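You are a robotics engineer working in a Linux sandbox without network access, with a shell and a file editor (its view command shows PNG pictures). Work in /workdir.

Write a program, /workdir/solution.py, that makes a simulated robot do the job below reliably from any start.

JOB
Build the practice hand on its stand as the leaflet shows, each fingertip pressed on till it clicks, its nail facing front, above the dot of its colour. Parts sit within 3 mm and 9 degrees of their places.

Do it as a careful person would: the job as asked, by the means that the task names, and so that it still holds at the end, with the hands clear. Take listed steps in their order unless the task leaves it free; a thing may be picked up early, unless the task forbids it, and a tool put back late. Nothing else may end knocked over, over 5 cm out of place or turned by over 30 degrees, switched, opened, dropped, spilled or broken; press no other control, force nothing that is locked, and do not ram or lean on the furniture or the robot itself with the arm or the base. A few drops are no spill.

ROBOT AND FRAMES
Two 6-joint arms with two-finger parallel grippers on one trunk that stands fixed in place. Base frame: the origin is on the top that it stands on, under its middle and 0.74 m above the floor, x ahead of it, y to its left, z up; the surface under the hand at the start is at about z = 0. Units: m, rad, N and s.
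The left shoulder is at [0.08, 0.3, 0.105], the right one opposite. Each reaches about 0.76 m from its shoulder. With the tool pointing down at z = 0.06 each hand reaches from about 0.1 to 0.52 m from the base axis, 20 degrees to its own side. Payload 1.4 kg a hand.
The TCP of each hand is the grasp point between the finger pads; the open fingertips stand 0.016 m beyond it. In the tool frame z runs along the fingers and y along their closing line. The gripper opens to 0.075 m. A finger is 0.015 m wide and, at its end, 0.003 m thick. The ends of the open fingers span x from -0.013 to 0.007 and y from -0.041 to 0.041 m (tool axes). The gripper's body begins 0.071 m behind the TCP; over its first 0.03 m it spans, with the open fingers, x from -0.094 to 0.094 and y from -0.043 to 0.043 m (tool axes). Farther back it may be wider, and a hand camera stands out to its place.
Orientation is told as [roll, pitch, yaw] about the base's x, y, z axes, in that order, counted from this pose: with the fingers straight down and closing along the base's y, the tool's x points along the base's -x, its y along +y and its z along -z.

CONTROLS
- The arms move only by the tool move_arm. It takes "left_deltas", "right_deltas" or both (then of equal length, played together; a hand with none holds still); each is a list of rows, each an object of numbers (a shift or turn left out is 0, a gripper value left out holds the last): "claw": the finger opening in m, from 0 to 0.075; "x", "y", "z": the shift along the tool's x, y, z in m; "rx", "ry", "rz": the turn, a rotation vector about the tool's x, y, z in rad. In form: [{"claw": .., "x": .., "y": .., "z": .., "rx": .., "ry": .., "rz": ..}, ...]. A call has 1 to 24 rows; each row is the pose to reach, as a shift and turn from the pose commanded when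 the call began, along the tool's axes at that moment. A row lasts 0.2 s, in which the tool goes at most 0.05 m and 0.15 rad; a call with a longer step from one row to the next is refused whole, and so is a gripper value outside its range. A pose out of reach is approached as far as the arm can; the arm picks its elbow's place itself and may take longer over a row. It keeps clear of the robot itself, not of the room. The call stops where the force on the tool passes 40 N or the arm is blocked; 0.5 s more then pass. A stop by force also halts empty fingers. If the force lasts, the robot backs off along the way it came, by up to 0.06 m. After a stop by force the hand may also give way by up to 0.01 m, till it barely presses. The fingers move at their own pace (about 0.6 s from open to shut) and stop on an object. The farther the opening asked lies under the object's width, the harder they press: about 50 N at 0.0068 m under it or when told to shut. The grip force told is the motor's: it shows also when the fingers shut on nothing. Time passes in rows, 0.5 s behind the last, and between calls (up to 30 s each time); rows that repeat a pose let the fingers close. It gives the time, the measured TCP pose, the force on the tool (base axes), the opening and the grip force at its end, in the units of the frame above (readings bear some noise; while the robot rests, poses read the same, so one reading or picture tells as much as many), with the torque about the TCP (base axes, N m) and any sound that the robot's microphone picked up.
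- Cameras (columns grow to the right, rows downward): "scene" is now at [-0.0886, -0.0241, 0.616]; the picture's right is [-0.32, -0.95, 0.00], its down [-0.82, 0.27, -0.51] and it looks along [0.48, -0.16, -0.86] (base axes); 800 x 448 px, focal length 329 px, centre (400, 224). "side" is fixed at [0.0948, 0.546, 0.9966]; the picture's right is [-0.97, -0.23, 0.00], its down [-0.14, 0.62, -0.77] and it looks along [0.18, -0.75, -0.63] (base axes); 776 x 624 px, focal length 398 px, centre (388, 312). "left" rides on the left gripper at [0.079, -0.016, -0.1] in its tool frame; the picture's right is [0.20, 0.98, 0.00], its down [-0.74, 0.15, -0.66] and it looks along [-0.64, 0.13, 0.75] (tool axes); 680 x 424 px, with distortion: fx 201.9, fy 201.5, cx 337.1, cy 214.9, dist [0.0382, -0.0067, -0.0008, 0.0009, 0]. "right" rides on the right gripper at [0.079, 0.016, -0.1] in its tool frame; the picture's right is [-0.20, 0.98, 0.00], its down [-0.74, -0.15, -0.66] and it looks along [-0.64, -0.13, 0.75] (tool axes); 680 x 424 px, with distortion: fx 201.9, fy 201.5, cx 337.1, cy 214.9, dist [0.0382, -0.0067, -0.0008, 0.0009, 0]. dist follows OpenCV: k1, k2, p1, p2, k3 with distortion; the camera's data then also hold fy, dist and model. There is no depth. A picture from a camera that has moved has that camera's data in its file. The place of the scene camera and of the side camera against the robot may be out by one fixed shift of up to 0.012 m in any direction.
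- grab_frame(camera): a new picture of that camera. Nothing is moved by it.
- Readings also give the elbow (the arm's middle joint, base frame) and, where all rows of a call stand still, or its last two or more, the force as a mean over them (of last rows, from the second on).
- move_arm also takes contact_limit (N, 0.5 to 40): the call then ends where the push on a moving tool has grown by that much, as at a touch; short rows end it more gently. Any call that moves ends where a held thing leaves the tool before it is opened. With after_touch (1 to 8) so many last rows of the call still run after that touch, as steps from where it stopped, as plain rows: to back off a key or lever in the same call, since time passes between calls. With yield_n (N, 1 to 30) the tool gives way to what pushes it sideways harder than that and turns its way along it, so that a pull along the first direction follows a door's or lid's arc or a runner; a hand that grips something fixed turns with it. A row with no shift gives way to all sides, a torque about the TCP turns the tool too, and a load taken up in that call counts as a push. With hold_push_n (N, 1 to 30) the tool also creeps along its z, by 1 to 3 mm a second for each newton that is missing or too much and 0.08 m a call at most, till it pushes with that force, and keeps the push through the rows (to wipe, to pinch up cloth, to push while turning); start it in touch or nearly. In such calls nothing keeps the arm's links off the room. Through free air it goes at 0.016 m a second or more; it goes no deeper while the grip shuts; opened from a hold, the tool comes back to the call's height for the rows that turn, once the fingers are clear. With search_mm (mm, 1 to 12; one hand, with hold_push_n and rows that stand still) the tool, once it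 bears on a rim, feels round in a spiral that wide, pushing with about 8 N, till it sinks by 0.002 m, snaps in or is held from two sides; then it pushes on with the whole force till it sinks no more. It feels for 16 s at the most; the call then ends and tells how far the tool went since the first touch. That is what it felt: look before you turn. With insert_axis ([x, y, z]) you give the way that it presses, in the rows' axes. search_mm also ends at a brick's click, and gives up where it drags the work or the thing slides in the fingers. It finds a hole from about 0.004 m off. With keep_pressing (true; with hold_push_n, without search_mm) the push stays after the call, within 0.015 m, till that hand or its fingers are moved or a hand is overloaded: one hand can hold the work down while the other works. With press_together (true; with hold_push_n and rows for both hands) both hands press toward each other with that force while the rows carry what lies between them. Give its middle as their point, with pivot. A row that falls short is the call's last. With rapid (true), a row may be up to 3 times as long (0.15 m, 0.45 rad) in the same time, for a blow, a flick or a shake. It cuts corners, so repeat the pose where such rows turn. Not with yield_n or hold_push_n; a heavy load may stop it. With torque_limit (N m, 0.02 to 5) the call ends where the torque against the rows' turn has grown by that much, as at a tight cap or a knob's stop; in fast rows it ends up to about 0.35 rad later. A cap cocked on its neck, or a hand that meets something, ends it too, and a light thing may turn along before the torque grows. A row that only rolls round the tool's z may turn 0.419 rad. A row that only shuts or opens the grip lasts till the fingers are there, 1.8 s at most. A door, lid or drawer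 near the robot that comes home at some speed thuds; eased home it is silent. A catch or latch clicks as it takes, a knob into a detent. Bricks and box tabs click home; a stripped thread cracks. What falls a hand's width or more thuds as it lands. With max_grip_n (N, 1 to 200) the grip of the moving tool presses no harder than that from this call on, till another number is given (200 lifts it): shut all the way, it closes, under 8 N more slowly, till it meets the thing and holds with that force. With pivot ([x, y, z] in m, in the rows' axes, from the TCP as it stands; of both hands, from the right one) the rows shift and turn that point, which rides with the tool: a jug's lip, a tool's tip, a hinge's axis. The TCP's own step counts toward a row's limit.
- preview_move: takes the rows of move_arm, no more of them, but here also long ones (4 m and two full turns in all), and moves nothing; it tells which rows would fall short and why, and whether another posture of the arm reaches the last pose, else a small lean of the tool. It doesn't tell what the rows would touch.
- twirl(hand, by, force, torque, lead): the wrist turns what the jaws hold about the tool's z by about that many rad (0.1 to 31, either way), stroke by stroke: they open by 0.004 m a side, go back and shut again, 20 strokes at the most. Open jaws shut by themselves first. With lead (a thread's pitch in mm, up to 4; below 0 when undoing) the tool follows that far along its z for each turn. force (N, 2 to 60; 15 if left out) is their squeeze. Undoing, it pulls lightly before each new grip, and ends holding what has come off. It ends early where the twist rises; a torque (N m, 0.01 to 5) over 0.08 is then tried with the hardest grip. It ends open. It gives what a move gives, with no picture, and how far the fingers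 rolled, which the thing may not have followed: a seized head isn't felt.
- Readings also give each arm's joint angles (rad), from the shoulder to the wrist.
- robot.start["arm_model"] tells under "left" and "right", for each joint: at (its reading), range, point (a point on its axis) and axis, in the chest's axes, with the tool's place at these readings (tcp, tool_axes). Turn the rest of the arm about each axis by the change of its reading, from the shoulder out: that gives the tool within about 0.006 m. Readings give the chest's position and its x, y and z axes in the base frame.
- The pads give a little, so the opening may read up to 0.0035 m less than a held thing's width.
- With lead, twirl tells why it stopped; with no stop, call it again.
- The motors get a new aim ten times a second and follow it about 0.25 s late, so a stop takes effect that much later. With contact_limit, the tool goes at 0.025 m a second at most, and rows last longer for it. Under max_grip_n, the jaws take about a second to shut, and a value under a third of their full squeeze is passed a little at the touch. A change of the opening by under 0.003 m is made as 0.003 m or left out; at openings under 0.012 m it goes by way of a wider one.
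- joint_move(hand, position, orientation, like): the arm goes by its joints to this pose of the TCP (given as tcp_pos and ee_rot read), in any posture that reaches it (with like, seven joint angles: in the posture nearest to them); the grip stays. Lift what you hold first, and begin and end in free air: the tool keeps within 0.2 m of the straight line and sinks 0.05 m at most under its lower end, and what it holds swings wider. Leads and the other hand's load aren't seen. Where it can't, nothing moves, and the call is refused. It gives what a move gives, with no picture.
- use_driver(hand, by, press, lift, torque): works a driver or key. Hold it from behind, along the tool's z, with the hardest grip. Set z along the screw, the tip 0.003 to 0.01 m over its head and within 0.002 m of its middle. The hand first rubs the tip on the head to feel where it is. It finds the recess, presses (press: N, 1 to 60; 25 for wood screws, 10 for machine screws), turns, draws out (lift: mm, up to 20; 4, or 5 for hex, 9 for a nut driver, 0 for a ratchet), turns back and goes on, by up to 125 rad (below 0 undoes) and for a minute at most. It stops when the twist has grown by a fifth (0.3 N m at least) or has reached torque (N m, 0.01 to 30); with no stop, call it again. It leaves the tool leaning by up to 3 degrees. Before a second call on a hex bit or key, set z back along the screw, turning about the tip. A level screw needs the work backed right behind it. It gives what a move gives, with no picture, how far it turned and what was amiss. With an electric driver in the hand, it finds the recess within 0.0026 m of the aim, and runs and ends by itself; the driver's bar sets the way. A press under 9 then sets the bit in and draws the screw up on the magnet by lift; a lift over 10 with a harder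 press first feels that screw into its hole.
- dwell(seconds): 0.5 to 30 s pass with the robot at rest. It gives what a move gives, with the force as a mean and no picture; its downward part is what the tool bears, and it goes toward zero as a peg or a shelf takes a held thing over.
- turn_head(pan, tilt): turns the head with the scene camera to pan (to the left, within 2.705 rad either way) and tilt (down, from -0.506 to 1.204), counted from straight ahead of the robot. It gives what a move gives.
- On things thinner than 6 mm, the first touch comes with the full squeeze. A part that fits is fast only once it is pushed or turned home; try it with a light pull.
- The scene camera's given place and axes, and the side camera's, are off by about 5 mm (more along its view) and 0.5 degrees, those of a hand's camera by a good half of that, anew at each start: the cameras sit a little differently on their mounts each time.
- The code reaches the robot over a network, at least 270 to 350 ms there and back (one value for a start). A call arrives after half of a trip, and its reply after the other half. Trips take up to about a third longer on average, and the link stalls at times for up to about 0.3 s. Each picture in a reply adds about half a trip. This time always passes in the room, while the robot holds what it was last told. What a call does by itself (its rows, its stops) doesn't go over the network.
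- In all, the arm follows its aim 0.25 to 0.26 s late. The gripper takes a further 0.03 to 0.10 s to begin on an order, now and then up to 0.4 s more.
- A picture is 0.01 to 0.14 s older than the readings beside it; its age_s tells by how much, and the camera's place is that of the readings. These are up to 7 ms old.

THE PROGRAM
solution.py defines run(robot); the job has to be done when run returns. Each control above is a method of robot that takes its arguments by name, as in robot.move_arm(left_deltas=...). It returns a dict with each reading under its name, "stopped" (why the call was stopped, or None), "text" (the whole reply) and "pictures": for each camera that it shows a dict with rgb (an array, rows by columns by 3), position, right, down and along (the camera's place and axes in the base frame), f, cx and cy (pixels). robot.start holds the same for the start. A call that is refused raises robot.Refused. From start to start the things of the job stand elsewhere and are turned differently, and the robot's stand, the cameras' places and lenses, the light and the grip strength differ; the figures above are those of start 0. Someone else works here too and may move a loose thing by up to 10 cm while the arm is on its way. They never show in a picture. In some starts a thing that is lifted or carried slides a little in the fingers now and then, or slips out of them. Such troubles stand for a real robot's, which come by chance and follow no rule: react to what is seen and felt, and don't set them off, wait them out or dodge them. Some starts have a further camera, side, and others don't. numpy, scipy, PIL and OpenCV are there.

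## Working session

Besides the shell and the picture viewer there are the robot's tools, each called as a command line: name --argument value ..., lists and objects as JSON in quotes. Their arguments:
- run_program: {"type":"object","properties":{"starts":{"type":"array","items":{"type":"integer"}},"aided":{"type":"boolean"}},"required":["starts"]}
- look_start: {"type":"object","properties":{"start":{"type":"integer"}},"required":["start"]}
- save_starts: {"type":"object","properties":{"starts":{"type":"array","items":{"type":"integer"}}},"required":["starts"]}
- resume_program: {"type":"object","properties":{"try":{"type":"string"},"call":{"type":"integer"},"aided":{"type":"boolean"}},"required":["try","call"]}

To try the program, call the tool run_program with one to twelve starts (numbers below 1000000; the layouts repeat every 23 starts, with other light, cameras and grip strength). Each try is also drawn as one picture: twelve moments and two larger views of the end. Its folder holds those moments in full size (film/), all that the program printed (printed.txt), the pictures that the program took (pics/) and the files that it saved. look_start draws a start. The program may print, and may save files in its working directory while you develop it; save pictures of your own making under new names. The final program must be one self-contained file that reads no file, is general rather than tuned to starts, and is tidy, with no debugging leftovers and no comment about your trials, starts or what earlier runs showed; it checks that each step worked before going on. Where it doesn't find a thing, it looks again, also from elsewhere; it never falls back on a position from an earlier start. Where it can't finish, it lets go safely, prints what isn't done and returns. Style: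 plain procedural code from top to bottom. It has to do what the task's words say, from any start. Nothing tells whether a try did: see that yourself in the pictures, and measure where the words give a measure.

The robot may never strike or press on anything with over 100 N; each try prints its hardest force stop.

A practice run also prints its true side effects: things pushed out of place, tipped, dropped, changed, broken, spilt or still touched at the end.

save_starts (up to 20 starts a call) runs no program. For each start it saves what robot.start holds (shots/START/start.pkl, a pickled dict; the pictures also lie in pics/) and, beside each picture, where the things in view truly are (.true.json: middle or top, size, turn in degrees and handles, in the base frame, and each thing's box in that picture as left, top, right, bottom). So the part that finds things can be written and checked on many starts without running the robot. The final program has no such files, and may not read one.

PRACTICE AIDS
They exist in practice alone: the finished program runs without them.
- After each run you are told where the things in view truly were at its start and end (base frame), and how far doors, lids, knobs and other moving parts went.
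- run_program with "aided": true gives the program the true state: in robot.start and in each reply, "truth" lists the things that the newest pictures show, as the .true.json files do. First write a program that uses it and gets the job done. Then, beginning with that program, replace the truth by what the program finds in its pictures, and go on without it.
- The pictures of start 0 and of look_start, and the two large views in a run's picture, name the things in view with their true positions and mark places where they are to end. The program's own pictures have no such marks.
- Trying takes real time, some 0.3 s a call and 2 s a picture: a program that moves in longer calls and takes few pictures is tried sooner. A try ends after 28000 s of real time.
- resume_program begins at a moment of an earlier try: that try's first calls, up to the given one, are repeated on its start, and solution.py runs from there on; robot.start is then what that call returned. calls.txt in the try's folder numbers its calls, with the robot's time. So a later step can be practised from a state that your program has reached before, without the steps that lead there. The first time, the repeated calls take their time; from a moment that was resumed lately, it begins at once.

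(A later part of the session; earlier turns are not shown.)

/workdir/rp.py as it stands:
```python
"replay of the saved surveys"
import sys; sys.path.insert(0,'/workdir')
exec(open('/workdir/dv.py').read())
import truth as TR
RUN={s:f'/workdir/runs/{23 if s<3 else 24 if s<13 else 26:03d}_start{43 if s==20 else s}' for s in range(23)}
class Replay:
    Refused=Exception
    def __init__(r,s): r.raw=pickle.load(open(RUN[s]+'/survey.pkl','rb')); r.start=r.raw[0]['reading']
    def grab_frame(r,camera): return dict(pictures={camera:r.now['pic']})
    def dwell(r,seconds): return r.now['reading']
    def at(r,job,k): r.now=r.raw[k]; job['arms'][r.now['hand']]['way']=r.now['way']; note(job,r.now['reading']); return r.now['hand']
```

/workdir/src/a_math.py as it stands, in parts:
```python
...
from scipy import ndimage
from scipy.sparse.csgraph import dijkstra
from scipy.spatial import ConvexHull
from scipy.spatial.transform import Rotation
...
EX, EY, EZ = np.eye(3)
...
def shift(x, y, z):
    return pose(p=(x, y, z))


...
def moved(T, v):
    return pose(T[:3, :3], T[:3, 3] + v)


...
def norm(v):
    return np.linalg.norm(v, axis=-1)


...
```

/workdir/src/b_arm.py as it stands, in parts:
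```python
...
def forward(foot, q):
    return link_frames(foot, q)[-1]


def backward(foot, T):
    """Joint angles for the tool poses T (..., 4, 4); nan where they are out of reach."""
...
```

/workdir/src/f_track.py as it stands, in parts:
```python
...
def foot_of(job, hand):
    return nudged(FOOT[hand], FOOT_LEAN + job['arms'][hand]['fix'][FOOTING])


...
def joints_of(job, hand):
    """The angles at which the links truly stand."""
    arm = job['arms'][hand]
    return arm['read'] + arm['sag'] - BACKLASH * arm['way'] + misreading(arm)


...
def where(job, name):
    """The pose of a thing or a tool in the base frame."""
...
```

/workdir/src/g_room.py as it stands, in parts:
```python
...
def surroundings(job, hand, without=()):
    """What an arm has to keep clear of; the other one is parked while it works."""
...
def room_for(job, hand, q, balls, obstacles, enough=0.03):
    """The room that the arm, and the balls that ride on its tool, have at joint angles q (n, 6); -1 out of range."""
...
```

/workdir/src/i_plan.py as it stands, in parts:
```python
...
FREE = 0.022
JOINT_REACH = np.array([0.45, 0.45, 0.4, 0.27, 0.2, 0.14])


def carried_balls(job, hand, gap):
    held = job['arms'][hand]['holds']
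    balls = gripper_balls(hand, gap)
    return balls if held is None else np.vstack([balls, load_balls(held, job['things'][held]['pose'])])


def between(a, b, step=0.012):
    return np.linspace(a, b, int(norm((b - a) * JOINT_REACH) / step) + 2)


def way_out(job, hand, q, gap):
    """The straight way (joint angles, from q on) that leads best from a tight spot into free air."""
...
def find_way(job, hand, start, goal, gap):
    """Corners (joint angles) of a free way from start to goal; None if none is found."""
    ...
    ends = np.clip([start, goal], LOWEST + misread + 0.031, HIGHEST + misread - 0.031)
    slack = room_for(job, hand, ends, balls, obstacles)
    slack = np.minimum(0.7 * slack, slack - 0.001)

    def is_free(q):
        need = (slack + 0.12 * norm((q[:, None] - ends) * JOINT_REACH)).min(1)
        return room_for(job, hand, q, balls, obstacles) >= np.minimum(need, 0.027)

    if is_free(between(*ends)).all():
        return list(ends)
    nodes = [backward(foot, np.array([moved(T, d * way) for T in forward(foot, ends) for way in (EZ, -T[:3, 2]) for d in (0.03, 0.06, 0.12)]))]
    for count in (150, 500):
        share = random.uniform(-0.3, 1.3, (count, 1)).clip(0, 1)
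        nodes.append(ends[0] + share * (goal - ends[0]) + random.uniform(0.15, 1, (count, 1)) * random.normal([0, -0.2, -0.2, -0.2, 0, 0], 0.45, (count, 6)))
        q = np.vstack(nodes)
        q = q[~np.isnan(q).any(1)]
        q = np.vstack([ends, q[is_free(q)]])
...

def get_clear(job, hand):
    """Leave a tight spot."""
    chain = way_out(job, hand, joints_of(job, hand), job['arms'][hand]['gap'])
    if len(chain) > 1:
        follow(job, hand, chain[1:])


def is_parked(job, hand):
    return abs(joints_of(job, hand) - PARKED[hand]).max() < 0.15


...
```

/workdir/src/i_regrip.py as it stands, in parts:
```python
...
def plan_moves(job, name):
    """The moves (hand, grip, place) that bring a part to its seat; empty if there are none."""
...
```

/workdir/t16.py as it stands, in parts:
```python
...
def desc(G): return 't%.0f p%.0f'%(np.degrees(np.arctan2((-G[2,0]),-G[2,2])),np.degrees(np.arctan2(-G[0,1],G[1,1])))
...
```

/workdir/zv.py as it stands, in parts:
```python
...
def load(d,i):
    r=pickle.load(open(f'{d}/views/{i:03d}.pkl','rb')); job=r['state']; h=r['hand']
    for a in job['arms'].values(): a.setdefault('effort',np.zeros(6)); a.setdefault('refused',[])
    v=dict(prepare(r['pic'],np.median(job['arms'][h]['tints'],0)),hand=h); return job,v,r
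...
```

```bash
cd /workdir; cat src/f_track.py src/j_find.py
```

```text
# ---------------------------------------------------------------- what is known, and how well

OFFSETS, FOOTING, MOUNTING, DRIFT = (slice(k, k + 6) for k in range(0, 24, 6))
ARM_DOUBT = np.array([12, 6, 10, 25, 28, 36, 6, 3, 2, 3, 3, 0, 2.5, 1.5, 4, 3, 3, 3, 0.8, 0.7, 0.7, 1.5, 1.5, 1.5]) * 0.001
EDGE_BIAS = 0.25


def new_job(robot):
    job = dict(robot=robot, arms={}, things={}, room=[], clutter=np.zeros((1, 1), np.float32), random=np.random.default_rng(0), clicks=0,
               placed=set(), done=set(), surveys=0)
    for k, hand in enumerate(HANDS):
        job['arms'][hand] = dict(at=slice(24 * k, 24 * k + 24), fix=np.zeros(24), way=np.zeros(6), lag=np.array([-PLAY, PLAY]),
                                 effort=np.zeros(6), aim=None, last_look=None, tints=[], holds=None, refused=[])
    for k, name in enumerate(SHAPES):
        job['things'][name] = dict(at=slice(48 + 6 * k, 54 + 6 * k), on=None, pose=None)
    job['cov'] = np.diag(np.r_[ARM_DOUBT, ARM_DOUBT, np.zeros(6 * len(SHAPES))] ** 2)
    note(job, robot.start)
    return job


def note(job, reading):
    job['reading'] = reading
    for hand, arm in job['arms'].items():
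        arm['read'] = backward(FOOT[hand], read_tool(reading, hand))
        arm['sag'] = sag(arm['read'], arm['effort'])
        arm['gap'] = reading[hand + '_finger_gap']


def foot_of(job, hand):
    return nudged(FOOT[hand], FOOT_LEAN + job['arms'][hand]['fix'][FOOTING])


def misreading(arm):
    return arm['fix'][OFFSETS] + arm['fix'][DRIFT]


def joints_of(job, hand):
    """The angles at which the links truly stand."""
    arm = job['arms'][hand]
    return arm['read'] + arm['sag'] - BACKLASH * arm['way'] + misreading(arm)


def mount_of(job, hand):
    return nudged(MOUNT[hand], job['arms'][hand]['fix'][MOUNTING])


def where(job, name):
    """The pose of a thing or a tool in the base frame."""
    if name is None:
        return np.eye(4)
    if name in HANDS:
        return forward(foot_of(job, name), joints_of(job, name))
    return where(job, job['things'][name]['on']) @ job['things'][name]['pose']


def camera_of(job, hand):
    return where(job, hand) @ mount_of(job, hand)


def slopes_of(job, name, T):
    """How pose T, which rides on a thing or a tool, is nudged by each of the unknowns."""
    slopes = np.zeros((6, len(job['cov'])))
    if name in HANDS:
        foot, own = foot_of(job, name), slopes[:, job['arms'][name]['at']]
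        own[:, OFFSETS] = own[:, DRIFT] = joint_slopes(foot, joints_of(job, name), T)
        own[:, FOOTING] = swing(foot, T)
    elif name is not None:
        slopes = slopes_of(job, job['things'][name]['on'], T)
        slopes[:, job['things'][name]['at']] = swing(where(job, name), T)
    return slopes


def slopes_in_camera(job, hand, name):
    T = where(job, name)
    slopes = slopes_of(job, name, T) - slopes_of(job, hand, T)
    slopes[:, job['arms'][hand]['at']][:, MOUNTING] -= swing(camera_of(job, hand), T)
    return slopes


def put(job, name, on, T, spread):
    """Take a thing to be at T on another one (None: in the base frame), whatever was known of it before."""
    thing = job['things'][name]
    thing.update(on=on, pose=T, seat=T, play=spread)
    job['cov'][thing['at']] = job['cov'][:, thing['at']] = 0
    loosen(job, name, spread)


def forget(job, name):
    put(job, name, None, None, np.zeros(6))


def loosen(job, name, spread):
    at = job['things'][name]['at']
    job['cov'][at, at] += np.diag(spread ** 2)


def fade(job, at, kept, spread):
    """Keep only a share of what is known of some unknowns; the rest of their spread comes anew."""
    job['cov'][at] *= kept
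    job['cov'][:, at] *= kept
    job['cov'][at, at] += np.diag((1 - kept ** 2) * spread ** 2)


def shake(job, name, kept=0.8):
    """A touch may have moved a part within the play of its socket, and also all that it stands on."""
    while name in SEATS and job['things'][name]['seat'] is not None:
        thing = job['things'][name]
        thing['pose'] = nudged(thing['seat'], kept * offset(thing['seat'], thing['pose']))
        fade(job, thing['at'], kept, thing['play'])
        name = thing['on']


def hand_over(job, name, on):
    """From now on the thing rides on another one, or on a tool; it stays where it is."""
    thing, T = job['things'][name], where(job, name)
    change = np.eye(len(job['cov']))
    change[thing['at']] = slopes_of(job, name, T) - slopes_of(job, on, T)
    job['cov'] = change @ job['cov'] @ change.T
    thing.update(on=on, pose=inverse(where(job, on)) @ T, seat=None)


def known(job):
    return [name for name, thing in job['things'].items() if thing['pose'] is not None]


def snapshot(job):
    return {hand: job['arms'][hand]['fix'] for hand in HANDS}, {name: job['things'][name]['pose'] for name in known(job)}


def restore(job, saved, change):
    for hand, fix in saved[0].items():
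        job['arms'][hand]['fix'] = fix + change[job['arms'][hand]['at']]
    for name, T in saved[1].items():
        job['things'][name]['pose'] = nudged(T, change[job['things'][name]['at']])


def scene_in_camera(job, hand):
    """The known things, then the hand's own gripper, each with its pose in the camera's frame."""
    tool = inverse(mount_of(job, hand))
    world = tool @ inverse(where(job, hand))
    jaws = [(JAWS[side], tool @ shift(0, side * job['arms'][hand]['gap'] / 2, 0)) for side in (-1, 1)]
    return [(SHAPES[name], world @ where(job, name)) for name in known(job)] + jaws + [(GRIPPER, tool)]


def nearest_steps(line, expected, width):
    """Of each outline point's colour steps the one that suits best near the expected place, and its weight."""
    weight = line['suit'] * np.exp(-0.5 * ((line['steps'] - expected[:, None]) / width) ** 2)
    best = weight.argmax(1)[:, None]
    return np.take_along_axis(line['steps'], best, 1)[:, 0], np.take_along_axis(weight, best, 1)[:, 0]


def trace(view, placed, k, width):
    """The outline of placed shape k with the colour steps found near it; None if too little of it shows."""
    shape, T = placed[k]
    size = shape['radius'] / max(norm(carry(T, shape['centre'])), 0.05) * view['f'][0]
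    line = outline(view, placed, k, np.clip(size / 14, 1.2, 5) * (1.5 if width > 2 else 1))
    if len(line['uv']) < 8:
        return None
    line['steps'], line['suit'] = edge_profiles(view, line, int(2 * width + 2))
    line['slopes'] = pixel_slopes(view, T, line)
    return line


def backing(view, placed, k):
    """How many points of a placed shape's outline a view shows, and how many of them it bears out."""
    line = trace(view, placed, k, 1.2)
    return (0, 0) if line is None else (len(line['uv']), nearest_steps(line, np.zeros(len(line['uv'])), 1.2)[1].sum())


def share_of(counts):
    return counts[..., 1] / (counts[..., 0] + 10)


def fit_round(job, view, slopes, widths, change):
    """One round of matching outlines to a picture: the new change of the unknowns, its gain and the outlines."""
    placed, order = scene_in_camera(job, view['hand']), known(job)
    lines = {name: trace(view, placed, order.index(name), width) for name, width in widths.items()}
    lines = {name: line for name, line in lines.items() if line is not None}
    if not lines:
        return change, 0 * job['cov'], lines
    A = np.vstack([slopes[name] for name in lines])
    spread, better = job['cov'] @ A.T, change
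    for _ in range(3):
        firmness, pull = np.zeros((len(A), len(A))), np.zeros(len(A))
        for k, (name, line) in enumerate(lines.items()):
            J, at = line['slopes'], slice(6 * k, 6 * k + 6)
            step, weight = nearest_steps(line, J @ slopes[name] @ (better - change), widths[name])
            line['weight'], line['support'] = weight, weight.mean()
            weight = weight * ramp(weight.mean(), 0.12, 0.3) / widths[name] ** 2
            unbiased = weight[:, None] * (J - weight @ J / (weight.sum() + EDGE_BIAS ** -2))
            H = unbiased.T @ J
            blur = np.linalg.inv(np.eye(6) + H @ SHAPES[name]['blur'])
            firmness[at, at], pull[at] = blur @ H, blur @ unbiased.T @ step
        gain = spread @ np.linalg.inv(np.eye(len(A)) + firmness @ A @ spread)
        better = gain @ (pull + firmness @ A @ change)
    return better, gain @ firmness @ spread.T, lines


def fit_view(job, view, names=None, tries=1):
    """Correct what is known by the outlines in a picture, and note in the view what support they found."""
    hand, order = view['hand'], known(job)
    placed, slopes, spreads = scene_in_camera(job, hand), {}, {}
    for name in order if names is None else names:
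        shape, T = placed[order.index(name)]
        points = carry(T, shape['bulk'][::5])
        if norm(points).min() < 0.6 and (in_picture(view, pixels(view, points)) & (points[:, 2] > 0.02)).any():
            slopes[name] = slopes_in_camera(job, hand, name)
            spread = np.sqrt(np.diag(slopes[name] @ job['cov'] @ slopes[name].T))
            spreads[name] = norm([spread[:3].max(), spread[3:5].max() * shape['radius'], 0.0008]) / max(norm(points).mean(), 0.08) * view['f'][0]
    saved, results = snapshot(job), []
    rounds = int(np.clip(2.5 + 2 * np.log(max([1, *spreads.values()])), 2, 7))
    for attempt in range(tries):
        change = job['random'].multivariate_normal(np.zeros(len(job['cov'])), job['cov'] * (attempt > 0), method='eigh', check_valid='ignore')
        for k in range(rounds):
            restore(job, saved, change)
            widths = {name: np.clip(1.2 + 1.3 * spread, 0.8, 12) ** (1 - k / (rounds - 1)) * 0.8 ** (k / (rounds - 1)) for name, spread in spreads.items()}
            change, gained, lines = fit_round(job, view, slopes, widths, change)
        results.append((sum(line['weight'].sum() for line in lines.values()), change, gained, lines))
    _, change, gained, lines = max(results, key=lambda result: result[0])
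    restore(job, saved, change)
    job['cov'] = job['cov'] - (gained + gained.T) / 2
    view.update(lines=lines, camera=camera_of(job, hand))


def correct(job, slopes, error, noise):
    """Correct what is known by one measurement."""
    gain = job['cov'] @ slopes.T @ np.linalg.inv(slopes @ job['cov'] @ slopes.T + noise)
    restore(job, snapshot(job), gain @ error)
    gained = gain @ slopes @ job['cov']
    job['cov'] = job['cov'] - (gained + gained.T) / 2


def stance(job, hand):
    return {key: job['arms'][hand][key] for key in ('read', 'sag', 'way', 'gap')}


def take_shot(job, hand):
    """A picture of a hand's camera, taken with the arm at rest, and how the arm stood."""
    for _ in range(3):
        picture = job['robot'].grab_frame(camera=hand)['pictures'][hand]
        if norm(offset(read_tool(job['reading'], hand) @ MOUNT[hand], camera_as_told(picture))[3:]) < 0.006:
            break
        note(job, job['robot'].dwell(seconds=0.5))
    job['arms'][hand]['tints'].append(table_tint(picture))
    return dict(hand=hand, picture=picture, stance=stance(job, hand))


def drift(job):
    """What the readings were last off by holds the less, the farther the arms have gone since."""
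    for arm in job['arms'].values():
        kept = np.exp(-0.05 - norm(arm['read'] - arm['last_look']) / 0.4) if arm['last_look'] is not None else 0
        fade(job, slice(arm['at'].start + DRIFT.start, arm['at'].stop), kept, ARM_DOUBT[DRIFT])
        arm.update(fix=np.r_[arm['fix'][:DRIFT.start], kept * arm['fix'][DRIFT]], last_look=arm['read'])


def view_of(job, shot):
    drift(job)
    hand = shot['hand']
    return dict(prepare(shot['picture'], np.median(job['arms'][hand]['tints'], 0)), hand=hand, shot=shot, camera=camera_of(job, hand))


def revisit(job, shots):
    """Go through earlier pictures, each with its arm as it stood then."""
    now = {hand: stance(job, hand) for hand in HANDS}
    try:
        for shot in shots:
            job['arms'][shot['hand']].update(shot['stance'])
            yield view_of(job, shot)
    finally:
        for hand in HANDS:
            job['arms'][hand].update(now[hand])


def look(job, hand, names=None, tries=1):
    view = view_of(job, take_shot(job, hand))
    fit_view(job, view, names, tries)
    return view


def support(view, name):
    """The share of a thing's outline that a view bore out; 1 if too little of it shows to tell."""
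    line = view['lines'].get(name)
    return 1.0 if line is None or len(line['uv']) < 25 else line['weight'].mean()


def try_guesses(job, shots, guesses, spread, colour=None):
    """Fit each guess (name, what it rides on, pose) to the pictures; gives the shares of outline borne out, and the poses."""
    forks = [dict(job, **deepcopy({key: job[key] for key in ('arms', 'things', 'cov')})) for _ in guesses]
    for fork, guess in zip(forks, guesses):
        put(fork, *guess, spread)
    for _ in range(2):
        counts = np.zeros((len(forks), 2))
        for view in revisit(job, shots):
            for fork, (name, _, _), count in zip(forks, guesses, counts):
                fork['arms'][view['hand']].update(stance(job, view['hand']))
                drift(fork)
                fit_view(fork, view, [name])
                for line in view['lines'].values():
                    weight = line['weight'] if colour is None else line['weight'][line['inner'] == colour]
                    count += len(weight), weight.sum()
    return share_of(counts), [fork['things'][name]['pose'] for fork, (name, _, _) in zip(forks, guesses)]


def find_roll(job, shots, name):
    """A finger is nearly round, so its turn about itself is told by its steel ends alone."""
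    thing, angles = job['things'][name], np.arange(-90, 90, 6) * DEG
    shares, _ = try_guesses(job, shots, [(name, thing['on'], thing['pose'] @ spin(EZ, angle)) for angle in angles], doubt(1, 0.2, tilt=2), STEEL)
    shares = ndimage.gaussian_filter1d(shares, 1.2, mode='wrap')
    peak = np.angle(np.exp(2j * angles) @ np.maximum(shares - 0.6 * shares.max() - 0.4 * shares.min(), 0) ** 2) / 2
    thing['pose'] = thing['pose'] @ spin(EZ, peak)


def search_near(job, view, name, spread):
    """See whether a picture bears a thing out clearly better a little way from where it is taken to be."""
    thing = job['things'][name]
    nudges = job['random'].normal(size=(16, 6)) @ spread.T * (np.arange(16) > 0)[:, None]
    reach = 0.4 * norm(spread)
    shares, poses = try_guesses(job, [view['shot']], [(name, thing['on'], nudged(thing['pose'], d)) for d in nudges], reach)
    if shares.max() > 1.2 * support(view, name) + 0.08:
        thing['pose'] = poses[shares.argmax()]
        loosen(job, name, reach / 2)
        return True
    return False


# ---------------------------------------------------------------- finding things

SURVEYS = {hand: [np.array([swivel * SIDE[hand], -0.1, 1.3, 1.5, 0.55 * side * SIDE[hand], -1.95 * side * SIDE[hand]])
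                  for swivel, side in ((1.3, 1), (0.6, 1), (-0.1, 1), (-0.75, 1), (-0.5, -1), (0.4, -1))] for hand in HANDS}


def rise(job, hand):
    """Lift the tool straight up, to above everything on the table."""
    now, q = where(job, hand), joints_of(job, hand)
    across = turn(EZ * q[0])[:, 1]
    height = np.linspace(0, max(0.34 - now[2, 3], 0), 12)[1:]
    follow(job, hand, backward(foot_of(job, hand), np.array([pose(turn(-across * 3.6 * h) @ now[:3, :3], now[:3, 3] + h * EZ) for h in height])))


def swing_to(job, hand, goal):
    """Go from one high posture to another, with the jaws kept up on the way."""
    path = between(joints_of(job, hand), goal, 0.04)[1:]
    path[:-1, 3] = np.minimum(path[:-1, 3], 1.1 + 0.25 * abs(path[:-1, 5]))
    follow(job, hand, path)


def viewpoint(job, hand, target, distance, side):
    """Joint angles that show the target to the hand's camera from about that side (a unit vector); None if there are none."""
    random, count = job['random'], 1200
    back = unit(side + random.normal(0, 0.15, (count, 3)))
    ray = unit(np.c_[random.uniform(-0.5, 0.5, count), random.uniform(-0.55, 0, count), np.ones(count)])

    def axes(z, other):
        x = unit(np.cross(other, z))
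        return np.stack([x, np.cross(z, x), z], -1)

    cameras = np.tile(np.eye(4), (count, 1, 1))
    cameras[:, :3, :3] = axes(-back, random.normal(size=(count, 3))) @ axes(ray, EY).transpose(0, 2, 1)
    cameras[:, :3, 3] = target + distance * back
    q = backward(foot_of(job, hand), cameras @ inverse(mount_of(job, hand)))
    room = room_for(job, hand, q, carried_balls(job, hand, job['arms'][hand]['gap']), surroundings(job, hand))
    cost = 2 * norm(back - side) + norm((q - joints_of(job, hand)) * JOINT_REACH) + 0.5 * norm(ray - unit(EZ - 0.25 * EY))
    return q[np.where(room > FREE, cost, np.inf).argmin()] if (room > FREE).any() else None
```

```bash
cd /workdir; cat src/j_spots.py; cat src/j_plates.py | sed -n 95,152p; cat t16.py
```

```text
# ---------------------------------------------------------------- finding parts that lie about

def unexplained(job, view):
    """How much each pixel looks like a part that is not known yet; nan where a known thing could look the same."""
    add_known(job, view)
    nails = np.max([view['like'][colour] for colour, _ in TIPS.values()], 0) * ~grown(view['colour'] == PURPLE, 3)
    masked = grown(np.isin(view['colour'], (WHITE, *HUES)), 3) | (view['free'] == 0)
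    return np.where(masked, np.float32('nan'), np.maximum(view['like'][SKIN], nails))


def find_spots(job, shots):
    """Lumps within reach at which the pictures agree on a part's colours, the surest first."""
    grid = np.array([level_grid((0.3, 0), 0.9, 0.005, z)[:, 90:280] for z in (0.012, 0.028, 0.045, 0.065)])
    votes = np.zeros((2,) + grid.shape[:-1], np.float32)
    for view in revisit(job, shots):
        image = unexplained(job, view)
        seen = seen_at(view, grid, np.where(np.isnan(image), image, cv2.dilate(np.nan_to_num(image), np.ones((3, 3), np.uint8))))
        weight = ramp(norm(grid - view['camera'][:3, 3]), 0.9, 0.5) * ~np.isnan(seen)
        votes += [weight * np.nan_to_num(seen), weight]
    reached = np.min([norm(grid - FOOT[hand][:3, 3]) for hand in HANDS], 0) < 0.72
    share, spots = reached * votes[0] / (votes[1] + 1), []
    while share.max() > 0.45:
        at = np.unravel_index(share.argmax(), share.shape)
        labels = ndimage.label(share > 0.8 * share[at], np.ones((3, 3, 3)))[0]
        lump = grid[labels == labels[at]]
        middle = lump.mean(0)
        spots.append(dict(middle=middle, radius=np.clip(norm(lump - middle).max(), 0.02, 0.08), share=share[at]))
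        share[norm((grid - middle)[..., :2]) < spots[-1]['radius'] + 0.02] = 0
    return spots


def tangent_planes(view, image, spot):
    """Planes through the camera (outward normal, offset, weight) that touch the blob which a view shows at a spot."""
    local = carry(inverse(view['camera']), spot['middle'])
    uv, reach = pixels(view, local), spot['radius'] / max(local[2], 0.05) * view['f'][0]
    labels, count = ndimage.label(grown(np.nan_to_num(image) > 0.4, 1))
    v, u = np.nonzero(np.nan_to_num(image) > 0.4)
    votes = np.bincount(labels[v, u], norm(np.c_[u, v] - uv) < 0.8 * reach, count + 1)
    blob = np.c_[u, v][votes[labels[v, u]] > max(0.2 * votes.max(), 6)]
    if not len(blob):
        return np.zeros((0, 5))
    angles = np.arange(0, 360, 22.5) * DEG
    ways = np.c_[np.cos(angles), np.sin(angles)]
    touch = blob[(blob @ ways.T).argmax(0)]
    rays = rays_at(view, touch + 0.5 * ways)
    normals = unit(np.c_[ways, -(ways * rays[:, :2]).sum(1)]) @ view['camera'][:3, :3].T
    free = ~grown(np.isnan(image), 2)[touch[:, 1], touch[:, 0]]
    return np.c_[normals, normals @ view['camera'][:3, 3], np.full(len(ways), 1 / (0.0008 + 0.005 * norm(local)))][free]


def ground_at(job, place):
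    """The height of what a loose part would rest on there."""
    tops = [PLATES[name] * MM for name in known(job) if name in ('stand', *HOLDERS)
            and distance(SHAPES[name]['lofts'][:1], carry(inverse(where(job, name)), place[None]) * [1, 1, 0] - 0.005 * EZ) < 0]
    return max(tops, default=0.0)


def touching_poses(name, planes, ground, turns):
    """For each turn of a part, the place at which it best touches the planes and the ground, and the misfit."""
    coloured, whole = (SHAPES[name][key].astype(np.float32) for key in ('coloured', 'hull'))
    normals, weights = np.vstack([planes[:, :3], -EZ]), np.r_[planes[:, 4], 1 / 0.001]
    reach = [(normal @ turns).astype(np.float32) @ points.T for normal, points in zip(normals, [coloured] * len(planes) + [whole])]
    left, weight = np.r_[planes[:, 3], -ground] - np.array([each.max(1) for each in reach]).T, np.ones((len(turns), 1))
    for _ in range(3):
        weighted = (weight * weights ** 2)[..., None] * normals
        places = np.linalg.solve(weighted.transpose(0, 2, 1) @ normals + np.eye(3), weighted.transpose(0, 2, 1) @ left[..., None])[..., 0]
        errors = (left - places @ normals.T) * weights
        weight = 1 / (1 + errors ** 2 / 4)
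    return places, np.log1p(errors ** 2 / 4).mean(1)


def guesses_for(job, name, planes, ground):
    """The different poses in which a part fits best between the planes, as (misfit, name, pose)."""
    random = job['random']
    turns = Rotation.from_quat(random.normal(size=(5000, 4))).as_matrix()
    for spread in (0.12, 0.04):
        best = turns[touching_poses(name, planes, ground, turns)[1].argsort()[:300]]
        turns = np.vstack([best, np.repeat(best, 9, 0) @ Rotation.from_rotvec(random.normal(0, spread, (2700, 3))).as_matrix()])
    places, misfits = touching_poses(name, planes, ground, turns)
    guesses = []
    while len(guesses) < 12 and np.isfinite(misfits.min()):
        k = misfits.argmin()
        guesses.append((misfits[k], name, pose(turns[k], places[k])))
        for T in alike(name, guesses[-1][2]):
            misfits[np.einsum('nij,ij->n', turns, T[:3, :3]) > 1 + 2 * np.cos(28 * DEG)] = np.inf
    return guesses


def close_shots(job, target, sides):
    """Pictures of a target from these sides, by the hand that gets nearest."""
    def nearest(hand, side):
        tried = ((distance, viewpoint(job, hand, target, distance, side)) for distance in (0.12, 0.15, 0.18, 0.22, 0.27, 0.33, 0.4))
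        return next((each for each in tried if each[1] is not None), (1, None))

    ways = {hand: [nearest(hand, side) for side in sides(unit((FOOT[hand][:3, 3] - target) * [1, 1, 0]))] for hand in HANDS}
    hand, shots = min(HANDS, key=lambda hand: sum(distance for distance, _ in ways[hand])), []
    for _, q in ways[hand]:
        if q is not None and attempt(travel, job, hand, q):
            shots.append(take_shot(job, hand))
    return shots


def identify(job, spot, shots):
    """Find out which of the missing parts lies at a spot, and how."""
    planes = [np.zeros((0, 5))]
    for view in revisit(job, shots):
        fit_view(job, view, tries=3)
        planes.append(tangent_planes(view, unexplained(job, view), spot))
    planes = np.vstack(planes)
    if len(planes) < 20:
        return None
    guesses = [each for name in missing(job) for each in guesses_for(job, name, planes, ground_at(job, spot['middle']))]
    guesses.sort(key=lambda each: each[0])
    guesses = [(name, None, T) for misfit, name, T in guesses[:24] if misfit < 1.5 * guesses[0][0] + 0.1]
    shares, poses = try_guesses(job, shots, guesses, doubt(2.5, 9))
    if shares.max() < 0.42:
        return None
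    name = guesses[shares.argmax()][0]
    put(job, name, None, poses[shares.argmax()], doubt(2, 3))
    return name


def missing(job):
    return [name for name in SEATS if name not in known(job)]


def find_loose(job, shots):
    """Have a close look at each lump of the parts' colours, till no part is missing."""
    seen = []
    while missing(job) and len(seen) < 14:
        spots = find_spots(job, shots)
        fresh = [spot for spot in spots if all(norm(spot['middle'] - place) > 0.015 for place in seen)]
        if not fresh:
            break
        job['room'] = [post(*spot['middle'][:2], 0, 0.04 + spot['radius'], spot['radius']) for spot in spots if spot['share'] > 0.6]
        seen.append(fresh[0]['middle'])
        close = close_shots(job, seen[-1], lambda home: [EZ] + [unit(EZ + turn(EZ * angle) @ home) for angle in (1.2, 0, -1.2)])
        name = identify(job, fresh[0], close)
        if name in FINGERS:
            T = where(job, name)
            ends = [unit(end * T[:3, 2] + 0.45 * EZ) for end in (1, -1) if end * T[2, 2] > -0.5]
            find_roll(job, close + close_shots(job, T[:3, 3], lambda _: ends), name)
    job['room'] = []


def map_clutter(job, shots):
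    """Map how high the dark and the strongly coloured things reach that are no part of the job."""
    levels = np.array([0.025, 0.05, 0.08, 0.11, 0.14, 0.18])
    grid = np.array([level_grid((0, 0), 50 * CELL, CELL, z) for z in levels])
    votes = np.zeros((2,) + grid.shape[:-1])
    for view in revisit(job, shots):
        add_known(job, view)
        foreign = ((view['like'][WHITE] < -4.5) | (view['depth'] > 0.4)) & (view['like'][SKIN] < 0.2)
        seen = seen_at(view, grid, (foreign & (view['colour'] < 0)).astype(np.float32))
        votes += [seen > 0.5, seen <= 0.5]
    robot = [norm((grid - foot[:3, 3])[..., :2]) for foot in (np.eye(4), *FOOT.values())]
    filled = np.cumprod((votes[0] > 1) & (votes[1] < 0.3 * votes[0]) & (np.min(robot, 0) > 0.13), 0)
    job['clutter'] = (filled * levels[:, None, None]).max(0).astype(np.float32)
    for drop in (0.01, 0.04, 0.08):
        job['clutter'] = np.maximum(job['clutter'], cv2.dilate(job['clutter'], np.ones((3, 3), np.uint8)) - drop)
        groups.append([lead] + [each for each, d in zip(sightings, offsets) if each is not lead and norm(d[:2]) < 0.085 and np.cos(fold * d[5]) > np.cos(fold * 0.3)])
    return max(groups, key=lambda group: sum(each['score'] - 0.4 for each in group) + group[0]['score'], default=[])


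def fit_all(job, shots, names=None):
    for view in revisit(job, shots):
        fit_view(job, view, names)


def find_plates(job, shots, names):
    """Find these plates in the pictures, and set the arms' cameras right by them."""
    sightings = [dict(each, shot=k) for k, view in enumerate(revisit(job, shots)) for each in sight_plates(job, view)]
    found = []
    for name in names:
        group = agreed(sightings, name, [where(job, other) for other in known(job) if other in PLATES])
        if len(group) > (name != 'leaflet'):
            put(job, name, None, pose(group[0]['pose'][:3, :3], [*group[0]['pose'][:2, 3], PLATES[name] * MM]), doubt(40, 6, 0.05, 0.1))
            found += [dict(each, name=name) for each in group]
    for k, view in enumerate(revisit(job, shots)):
        for each in [each for each in found if each['shot'] == k]:
            T = inverse(camera_of(job, view['hand'])) @ where(job, each['name'])
            noise = 0.007 ** 2 * np.eye(3) + 0.01 * np.outer(each['local'], each['local'])
            correct(job, T[:3, :3] @ slopes_in_camera(job, view['hand'], each['name'])[:3], each['local'] - T[:3, 3], noise)
    fit_all(job, shots)


def tell_holders(job, shots):
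    """The holders look alike, also when turned round: their sockets and the parts in them tell which is which."""
    places = [where(job, name) @ shift(0, 0, -PLATES[name] * MM) for name in HOLDERS]
    tries = [(name, T @ spin(EZ, half) @ shift(0, 0, PLATES[name] * MM)) for name in HOLDERS for T in places for half in (0, np.pi)]
    counts = [0] * len(tries)
    for view in revisit(job, shots):
        gripper = scene_in_camera(job, view['hand'])[-3:]
        for k, (name, T) in enumerate(tries):
            T = inverse(view['camera']) @ T
            bare, parts = [(SHAPES[name], T)] + gripper, [(SHAPES[part], T @ S) for part, (on, S) in STORES.items() if on == name]
            counts[k] = counts[k] + np.array([backing(view, bare, 0)] + [backing(view, parts + bare, n) for n in range(len(parts))])
    merit = np.reshape([np.maximum(share_of(each) - 0.2, 0).sum() for each in counts], (2, 2, 2))
    swapped = int(merit[0, 1].max() + merit[1, 0].max() > merit[0, 0].max() + merit[1, 1].max())
    for k, name in enumerate(HOLDERS):
        put(job, name, None, tries[4 * k + 2 * (k ^ swapped) + merit[k, k ^ swapped].argmax()][1], doubt(4, 1, 0.05, 0.1))


def find_in_place(job, shots):
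    """Find the parts that are still in their places on the holders, and those that have been put on the hand."""
    places = {name: SEATS[name] if name in job['placed'] else STORES[name] for name in SEATS}
    for name, (on, T) in places.items():
        put(job, name, on, T, IN_SOCKET)
    fit_all(job, shots)
    order, counts = known(job), 0
    for view in revisit(job, shots):
        placed = scene_in_camera(job, view['hand'])
        counts = counts + np.array([backing(view, placed, order.index(name)) for name in places])
    for name, share in zip(places, share_of(counts)):
        if share < 0.25 or places[name][0] not in known(job):
            forget(job, name)
            job['placed'].discard(name)
            job['done'].discard(name)
exec(open('/workdir/rp.py').read())
ORDER=['wrist','palm','thumb','little finger','ring finger','index finger','long finger','red tip','blue tip','teal tip','pink tip','yellow tip']
def stand_at(job,h,q): job['arms'][h].update(read=q-misreading(job['arms'][h]),sag=0*q,way=0*q)
def desc(G): return 't%.0f p%.0f'%(np.degrees(np.arctan2((-G[2,0]),-G[2,2])),np.degrees(np.arctan2(-G[0,1],G[1,1])))
def pdesc(p): return 'SEAT' if p['final'] else p['on'][:1]+('sock' if p['socket'] else 'up' if p['seat'][2,2]>.9 else 'lie')
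def loaded(s):
    job,shots=pickle.load(open(f'st/{s}b.pkl','rb')); TP=true_poses(TR.things(s))
    for h in HANDS: stand_at(job,h,PARKED[h])
    for n in STORES:
        if job['things'][n]['pose'] is None and n in TP: put(job,n,None,where(job,'stand')@inverse(TP['stand'])@TP[n],doubt(1,1))
    return job
if __name__=='__main__':
  for s in eval(sys.argv[1]):
    job=loaded(s); out=[]; t00=time.time()
    for n in ORDER:
        t0=time.time(); P=plan_moves(job,n)
        if len(P)!=1 or P[0][2]['total']>3: out.append('   %s%s: '%(n,' (loose %.0f)'%(np.arccos(where(job,n)[2,2])/DEG) if job['things'][n]['on'] is None else '')+(' > '.join(h[0].upper()+' '+desc(g['tool'])+' '+pdesc(p) for h,g,p in P)+' %.1f'%P[0][2]['total'] if P else 'NONE')+' %.0fs'%(time.time()-t0))
        put(job,n,*SEATS[n],IN_SOCKET)
    print(s,'%.0fs'%(time.time()-t00)); print('\n'.join(out),flush=True)
```

```bash
cd /workdir; export OMP_NUM_THREADS=1 OPENBLAS_NUM_THREADS=1; cat > t20.py <<'E'
exec(open('/workdir/t16.py').read().split("if __name__")[0])
for r in ('027_start19','027_start2'):
    job,_=pickle.load(open(f'runs/{r}/cp_survey.pkl','rb'))
    P=plan_moves(job,'wrist'); h,g,p=P[0]
    print(r,h,desc(g['tool']),[ (hh,is_parked(job,hh)) for hh in HANDS])
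    claw=min(g['width']+2*SLACK,.075)
    ch=way_out(job,h,backward(foot_of(job,h),where(job,'wrist')@g['tool']@shift(0,0,-BACK_OFF)),claw)
    balls,obs=carried_balls(job,h,.075),surroundings(job,h)
    print(len(ch),ch[-1],room_for(job,h,ch,balls,obs))
    for hh in HANDS:
        print(hh,joints_of(job,hh),room_for(job,hh,np.array([joints_of(job,hh),PARKED[hh]]),carried_balls(job,hh,.075),surroundings(job,hh)))
    print(job['clutter'].max(), (job['clutter']>0).sum())
    w=find_way(job,h,joints_of(job,h),ch[-1],.075); print(w)
E
python t20.py
```

```text
027_start19 right t20 p180 [('left', np.True_), ('right', np.False_)]
6 [ 1.282  0.473  1.327  1.006 -0.066 -0.121] [0.02  0.02  0.021 0.024 0.028 0.03 ]
left [ 0.894 -0.444  1.346  1.177  0.038  0.04 ] [0.03 0.03]
right [-0.615  0.585  1.422  0.883 -0.31   0.971] [0.025 0.03 ]
0.18 229
None
027_start2 right t55 p180 [('left', np.True_), ('right', np.False_)]
6 [-0.045  0.742  1.201  0.382  0.536  0.429] [0.02  0.021 0.023 0.026 0.03  0.03 ]
left [ 0.907 -0.453  1.351  1.224  0.019 -0.061] [0.03 0.03]
right [ 2.338  0.106  2.098  1.317 -0.027 -1.001] [0.023 0.03 ]
0.18 290
None
```

```bash
cd /workdir; export OMP_NUM_THREADS=1 OPENBLAS_NUM_THREADS=1; cat >> t20.py <<'E'
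    a,b=joints_of(job,h),ch[-1]
    for x,y in ((a,b),(a,PARKED[h]),(PARKED[h],b)):
        print(room_for(job,h,between(x,y,.03),balls,obs))
    print(find_way(job,h,a,PARKED[h],.075)); print(find_way(job,h,PARKED[h],b,.075))
E
python t20.py
```

```text
027_start19 right t20 p180 [('left', np.True_), ('right', np.False_)]
6 [ 1.282  0.473  1.327  1.006 -0.066 -0.121] [0.02  0.02  0.021 0.024 0.028 0.03 ]
left [ 0.894 -0.444  1.346  1.177  0.038  0.04 ] [0.03 0.03]
right [-0.615  0.585  1.422  0.883 -0.31   0.971] [0.025 0.03 ]
0.18 229
None
[ 0.025  0.025  0.01   0.012  0.025  0.03   0.03   0.03   0.029  0.    -0.027 -0.049 -0.066 -0.06  -0.053 -0.05  -0.053 -0.041 -0.026 -0.01   0.008  0.028  0.03   0.014 -0.001 -0.     0.015  0.001  0.     0.023  0.03 ]
[0.025 0.03  0.03  0.03  0.03  0.03  0.03  0.03  0.03  0.03  0.03  0.03  0.03  0.03  0.03  0.03  0.03  0.03  0.03 ]
[0.03  0.03  0.03  0.03  0.03  0.03  0.03  0.03  0.03  0.03  0.03  0.03  0.03  0.03  0.03  0.03  0.03  0.03  0.03  0.03  0.03  0.03  0.03  0.03  0.03  0.03  0.03  0.03  0.03  0.03  0.03  0.03  0.03  0.02  0.008 0.025
 0.03 ]
[array([-0.615,  0.585,  1.422,  0.883, -0.31 ,  0.971]), array([-0.9 , -0.45,  1.35,  1.2 ,  0.  ,  0.  ])]
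[array([-0.9 , -0.45,  1.35,  1.2 ,  0.  ,  0.  ]), array([ 0.218, -0.104,  1.343,  0.997, -0.169,  0.006]), array([ 0.996,  0.229,  1.262,  1.015, -0.134, -0.006]), array([ 1.282,  0.473,  1.327,  1.006, -0.066, -0.121])]
027_start2 right t55 p180 [('left', np.True_), ('right', np.False_)]
6 [-0.045  0.742  1.201  0.382  0.536  0.429] [0.02  0.021 0.023 0.026 0.03  0.03 ]
left [ 0.907 -0.453  1.351  1.224  0.019 -0.061] [0.03 0.03]
right [ 2.338  0.106  2.098  1.317 -0.027 -1.001] [0.023 0.03 ]
0.18 290
None
[ 0.023  0.019 -0.013 -0.025 -0.016 -0.034 -0.052 -0.065 -0.065 -0.068 -0.051 -0.038 -0.031 -0.016  0.001  0.004  0.     0.002  0.002  0.001  0.01   0.017  0.018  0.018  0.019  0.02   0.022  0.023  0.025  0.027  0.03
  0.03   0.03   0.03   0.03   0.03   0.03   0.03   0.03   0.03   0.03   0.03 ]
[ 0.023  0.025  0.01  -0.007 -0.022 -0.039 -0.057 -0.065 -0.057 -0.044 -0.033 -0.023 -0.015 -0.008  0.001  0.016  0.025  0.03   0.03   0.03   0.03   0.03   0.03   0.03   0.03   0.03   0.03   0.03   0.03   0.03   0.03
  0.03   0.03   0.03   0.03   0.03   0.03   0.03   0.03   0.03   0.03   0.03   0.03   0.03   0.03   0.03   0.03   0.03   0.03   0.03   0.03   0.03 ]
[0.03  0.03  0.03  0.03  0.03  0.03  0.03  0.03  0.03  0.03  0.03  0.03  0.03  0.03  0.03  0.03  0.03  0.03  0.03  0.03  0.03  0.027 0.02  0.03  0.03 ]
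None
[array([-0.9 , -0.45,  1.35,  1.2 ,  0.  ,  0.  ]), array([-0.435,  0.102,  1.248,  0.577,  0.184,  0.225]), array([-0.045,  0.742,  1.201,  0.382,  0.536,  0.429])]
```

```bash
cd /workdir; export OMP_NUM_THREADS=1 OPENBLAS_NUM_THREADS=1; python - <<'E'
s=open('src/i_plan.py').read()
a=s.index("    if is_free(between(*ends)).all():"); b=s.index("def get_clear")
new='''    def grow(tree, target):
        way = min(tree, key=lambda way: norm((way[-1] - target) * JOINT_REACH))
        line = between(way[-1], target)
        free = np.cumprod(is_free(line)).sum()
        tree.append(way + [target if free == len(line) else line[max(free - 3, 0)]])
        return free == len(line)

    trees = [[ends[0]]], [[ends[1]]]
    for k in range(300):
        end, tree = ends[k % 2], trees[k % 2]
        if grow(tree, trees[1 - k % 2][-1][-1]):
            corners, way = trees[0][-1] + trees[1][-1][::-1], [ends[0]]
            while corners:
                farthest = next(n for n in range(len(corners))[::-1] if n == 0 or is_free(between(way[-1], corners[n])).all())
                way, corners = way + [corners[farthest]], corners[farthest + 1:]
            return way
        raised = backward(foot, moved(forward(foot, end), 0.1 * EZ))
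        around = raised if k % 6 < 2 and np.isfinite(raised).all() else np.r_[end[0], TUCKED] if k % 6 < 4 else end
        grow(tree, around + (k > 3) * random.uniform(0.1, 0.6) * random.normal([0, -0.4, -0.4, -0.4, 0, 0]))
    return None


'''
s=s[:a]+new+s[b:]
s=s.replace("JOINT_REACH = np.array([0.45, 0.45, 0.4, 0.27, 0.2, 0.14])\n","JOINT_REACH = np.array([0.45, 0.45, 0.4, 0.27, 0.2, 0.14])\nTUCKED = np.array([-0.6, 1.45, 1.45, 0, 0])\n")
open('src/i_plan.py','w').write(s)
s=open('src/a_math.py').read().replace("from scipy.sparse.csgraph import dijkstra\n","")
open('src/a_math.py','w').write(s)
E
cat > t20.py <<'E'
exec(open('/workdir/t16.py').read().split("if __name__")[0])
for r in ('027_start19','027_start2'):
    job,_=pickle.load(open(f'runs/{r}/cp_survey.pkl','rb'))
    rng=np.random.default_rng(1)
    for h in HANDS:
        balls,obs=carried_balls(job,h,.075),surroundings(job,h)
        q=rng.uniform(LOWEST,HIGHEST,(6000,6)); T=forward(foot_of(job,h),q); q=q[(T[:,2,3]<.2)&(T[:,2,3]>0.02)&(T[:,2,2]<0)]
        q=q[room_for(job,h,q,balls,obs)>.02][:25]
        out=[]
        for a,b in zip(q,q[1:]):
            t=time.time(); w=find_way(job,h,a,b,.075); out.append('%s/%.1f'%(None if w is None else len(w),time.time()-t))
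        print(h,' '.join(out))
E
python t20.py
```

```text
left 3/0.0 3/0.1 2/0.0 5/1.5 4/2.5 2/0.0 2/0.0 3/0.1 3/0.1 2/0.0 2/0.0 2/0.0 2/0.0 2/0.0 3/0.3 3/0.1 3/0.0 3/0.1 2/0.0 2/0.0 3/0.2 3/0.1 3/0.1 3/0.1
right 3/0.1 2/0.0 3/0.0 2/0.0 2/0.0 2/0.0 3/0.1 3/0.1 3/0.1 3/0.0 2/0.0 2/0.0 3/0.1 2/0.0 3/0.0 3/0.1 3/0.1 3/0.1 3/0.1 3/0.1 3/0.3 3/0.1 3/0.2 3/0.1
left 2/0.0 2/0.0 2/0.0 2/0.0 3/0.1 3/0.1 2/0.0 3/0.0 2/0.0 2/0.0 2/0.0 2/0.0 2/0.0 2/0.0 2/0.0 2/0.0 2/0.0 3/0.1 2/0.0 2/0.0 3/0.0 2/0.0 2/0.0 2/0.0
right 3/2.0 4/0.4 3/0.2 4/2.2 3/0.4 3/0.9 2/0.0 2/0.0 3/0.1 2/0.0 3/0.1 4/0.2 4/0.1 4/0.3 3/0.1 4/0.2 3/0.5 3/1.8 3/2.0 3/0.2 4/0.2 2/0.0 2/0.0 None/4.3
```

run_program --starts '[2,19]'

```text
start 2: the program ran to its end; ended at 984 s after 478 calls; force stops 0; side effects: none; picture: runs/028_start2/film.png
truly, at the start (base frame, m): hand stand middle [0.395, -0.277, 0.012], turned 116.0 degrees; practice little finger middle [0.12, -0.127, 0.033], turned 135.0 degrees; wrist piece middle [0.685, -0.43, 0.033], turned 138.0 degrees; palm piece middle [0.614, -0.507, 0.055], turned 138.0 degrees; practice finger middle [0.175, -0.182, 0.041], turned 135.0 degrees; practice long finger middle [0.093, -0.1, 0.047], turned 135.0 degrees; practice finger middle [0.065, -0.072, 0.041], turned 135.0 degrees; practice thumb middle [0.018, -0.141, 0.027], turned 97.0 degrees; blue fingertip middle [0.219, -0.084, 0.034], turned 135.0 degrees; teal fingertip middle [0.136, -0.001, 0.034], turned 135.0 degrees; yellow fingertip middle [0.246, -0.111, 0.034], turned 135.0 degrees; pink fingertip middle [0.164, -0.029, 0.034], turned 135.0 degrees; red fingertip middle [0.191, -0.056, 0.034], turned 135.0 degrees; practice hand leaflet middle [0.283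, -0.591, 0.133], turned 143.0 degrees; palm holder middle [0.648, -0.47, 0.01], turned 138.0 degrees; finger holder middle [0.156, -0.092, 0.012], turned 135.0 degrees
truly, at the end (base frame, m): hand stand middle [0.395, -0.277, 0.012], turned 116.0 degrees; practice little finger middle [0.402, -0.31, 0.163], turned 114.0 degrees; wrist piece middle [0.388, -0.28, 0.037], turned 114.0 degrees; palm piece middle [0.383, -0.269, 0.097], turned 114.0 degrees; practice finger middle [0.393, -0.29, 0.171], turned 115.0 degrees; practice long finger middle [0.384, -0.27, 0.177], turned -66.0 degrees; practice finger middle [0.375, -0.25, 0.171], turned 115.0 degrees; practice thumb middle [0.363, -0.225, 0.129], turned 114.0 degrees; blue fingertip middle [0.402, -0.31, 0.2], turned 116.0 degrees; teal fingertip middle [0.393, -0.29, 0.216], turned 115.0 degrees; yellow fingertip middle [0.385, -0.269, 0.229], turned 114.0 degrees; pink fingertip middle [0.375, -0.25, 0.216], turned 115.0 degrees; red fingertip middle [0.364, -0.225, 0.165], turned 116.0 degrees; practice hand leaflet middle [0.283, -0.591, 0.133], turned 143.0 degrees; finger holder middle [0.156, -0.092, 0.012], turned 135.0 degrees; palm holder middle [0.647, -0.47, 0.01], turned 138.0 degrees

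start 19: the program ran to its end; ended at 726 s after 337 calls; force stops 0; side effects: none; picture: runs/028_start19/film.png
truly, at the start (base frame, m): hand stand middle [0.269, -0.214, 0.012], turned 143.0 degrees; practice little finger middle [0.355, -0.475, 0.033], turned -90.0 degrees; wrist piece middle [0.178, 0.144, 0.033], turned -98.0 degrees; palm piece middle [0.282, 0.128, 0.055], turned -98.0 degrees; practice finger middle [0.355, -0.397, 0.041], turned -90.0 degrees; practice long finger middle [0.355, -0.514, 0.047], turned -90.0 degrees; practice finger middle [0.355, -0.553, 0.041], turned -90.0 degrees; practice thumb middle [0.441, -0.42, 0.027], turned 160.0 degrees; blue fingertip middle [0.255, -0.436, 0.034], turned -90.0 degrees; yellow fingertip middle [0.255, -0.397, 0.034], turned -90.0 degrees; pink fingertip middle [0.255, -0.514, 0.034], turned -90.0 degrees; red fingertip middle [0.255, -0.475, 0.034], turned -90.0 degrees; finger holder middle [0.305, -0.475, 0.012], turned -90.0 degrees; palm holder middle [0.233, 0.136, 0.01], turned -98.0 degrees; practice hand leaflet middle [0.513, 0.013, 0.133], turned -93.0 degrees; purple t-shirt middle [0.449, -0.806, 0.046], its own corners (two of the hem, then the upper outer ends) [[0.547, -0.849, 0.002], [0.515, -0.83, 0.002], [0.545, -0.767, 0.031], [0.544, -0.78, 0.004]], the middle of its top edge [0.39, -0.785, 0.079], 12% lying open
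truly, at the end (base frame, m): hand stand middle [0.269, -0.214, 0.012], turned 143.0 degrees; practice little finger middle [0.29, -0.24, 0.163], turned -37.0 degrees; wrist piece middle [0.264, -0.221, 0.037], turned 142.0 degrees; palm piece middle [0.253, -0.213, 0.097], turned 143.0 degrees; practice finger middle [0.273, -0.227, 0.171], turned -35.0 degrees; practice long finger middle [0.255, -0.214, 0.177], turned -38.0 degrees; practice finger middle [0.237, -0.201, 0.171], turned -35.0 degrees; practice thumb middle [0.215, -0.184, 0.129], turned 143.0 degrees; blue fingertip middle [0.255, -0.436, 0.034], turned -90.0 degrees; yellow fingertip middle [0.255, -0.397, 0.034], turned -90.0 degrees; pink fingertip middle [0.255, -0.514, 0.034], turned -90.0 degrees; red fingertip middle [0.182, 0.103, 0.029], turned 139.0 degrees; palm holder middle [0.233, 0.136, 0.01], turned -98.0 degrees; practice hand leaflet middle [0.513, 0.013, 0.133], turned -93.0 degrees; finger holder middle [0.305, -0.475, 0.012], turned -90.0 degrees
```

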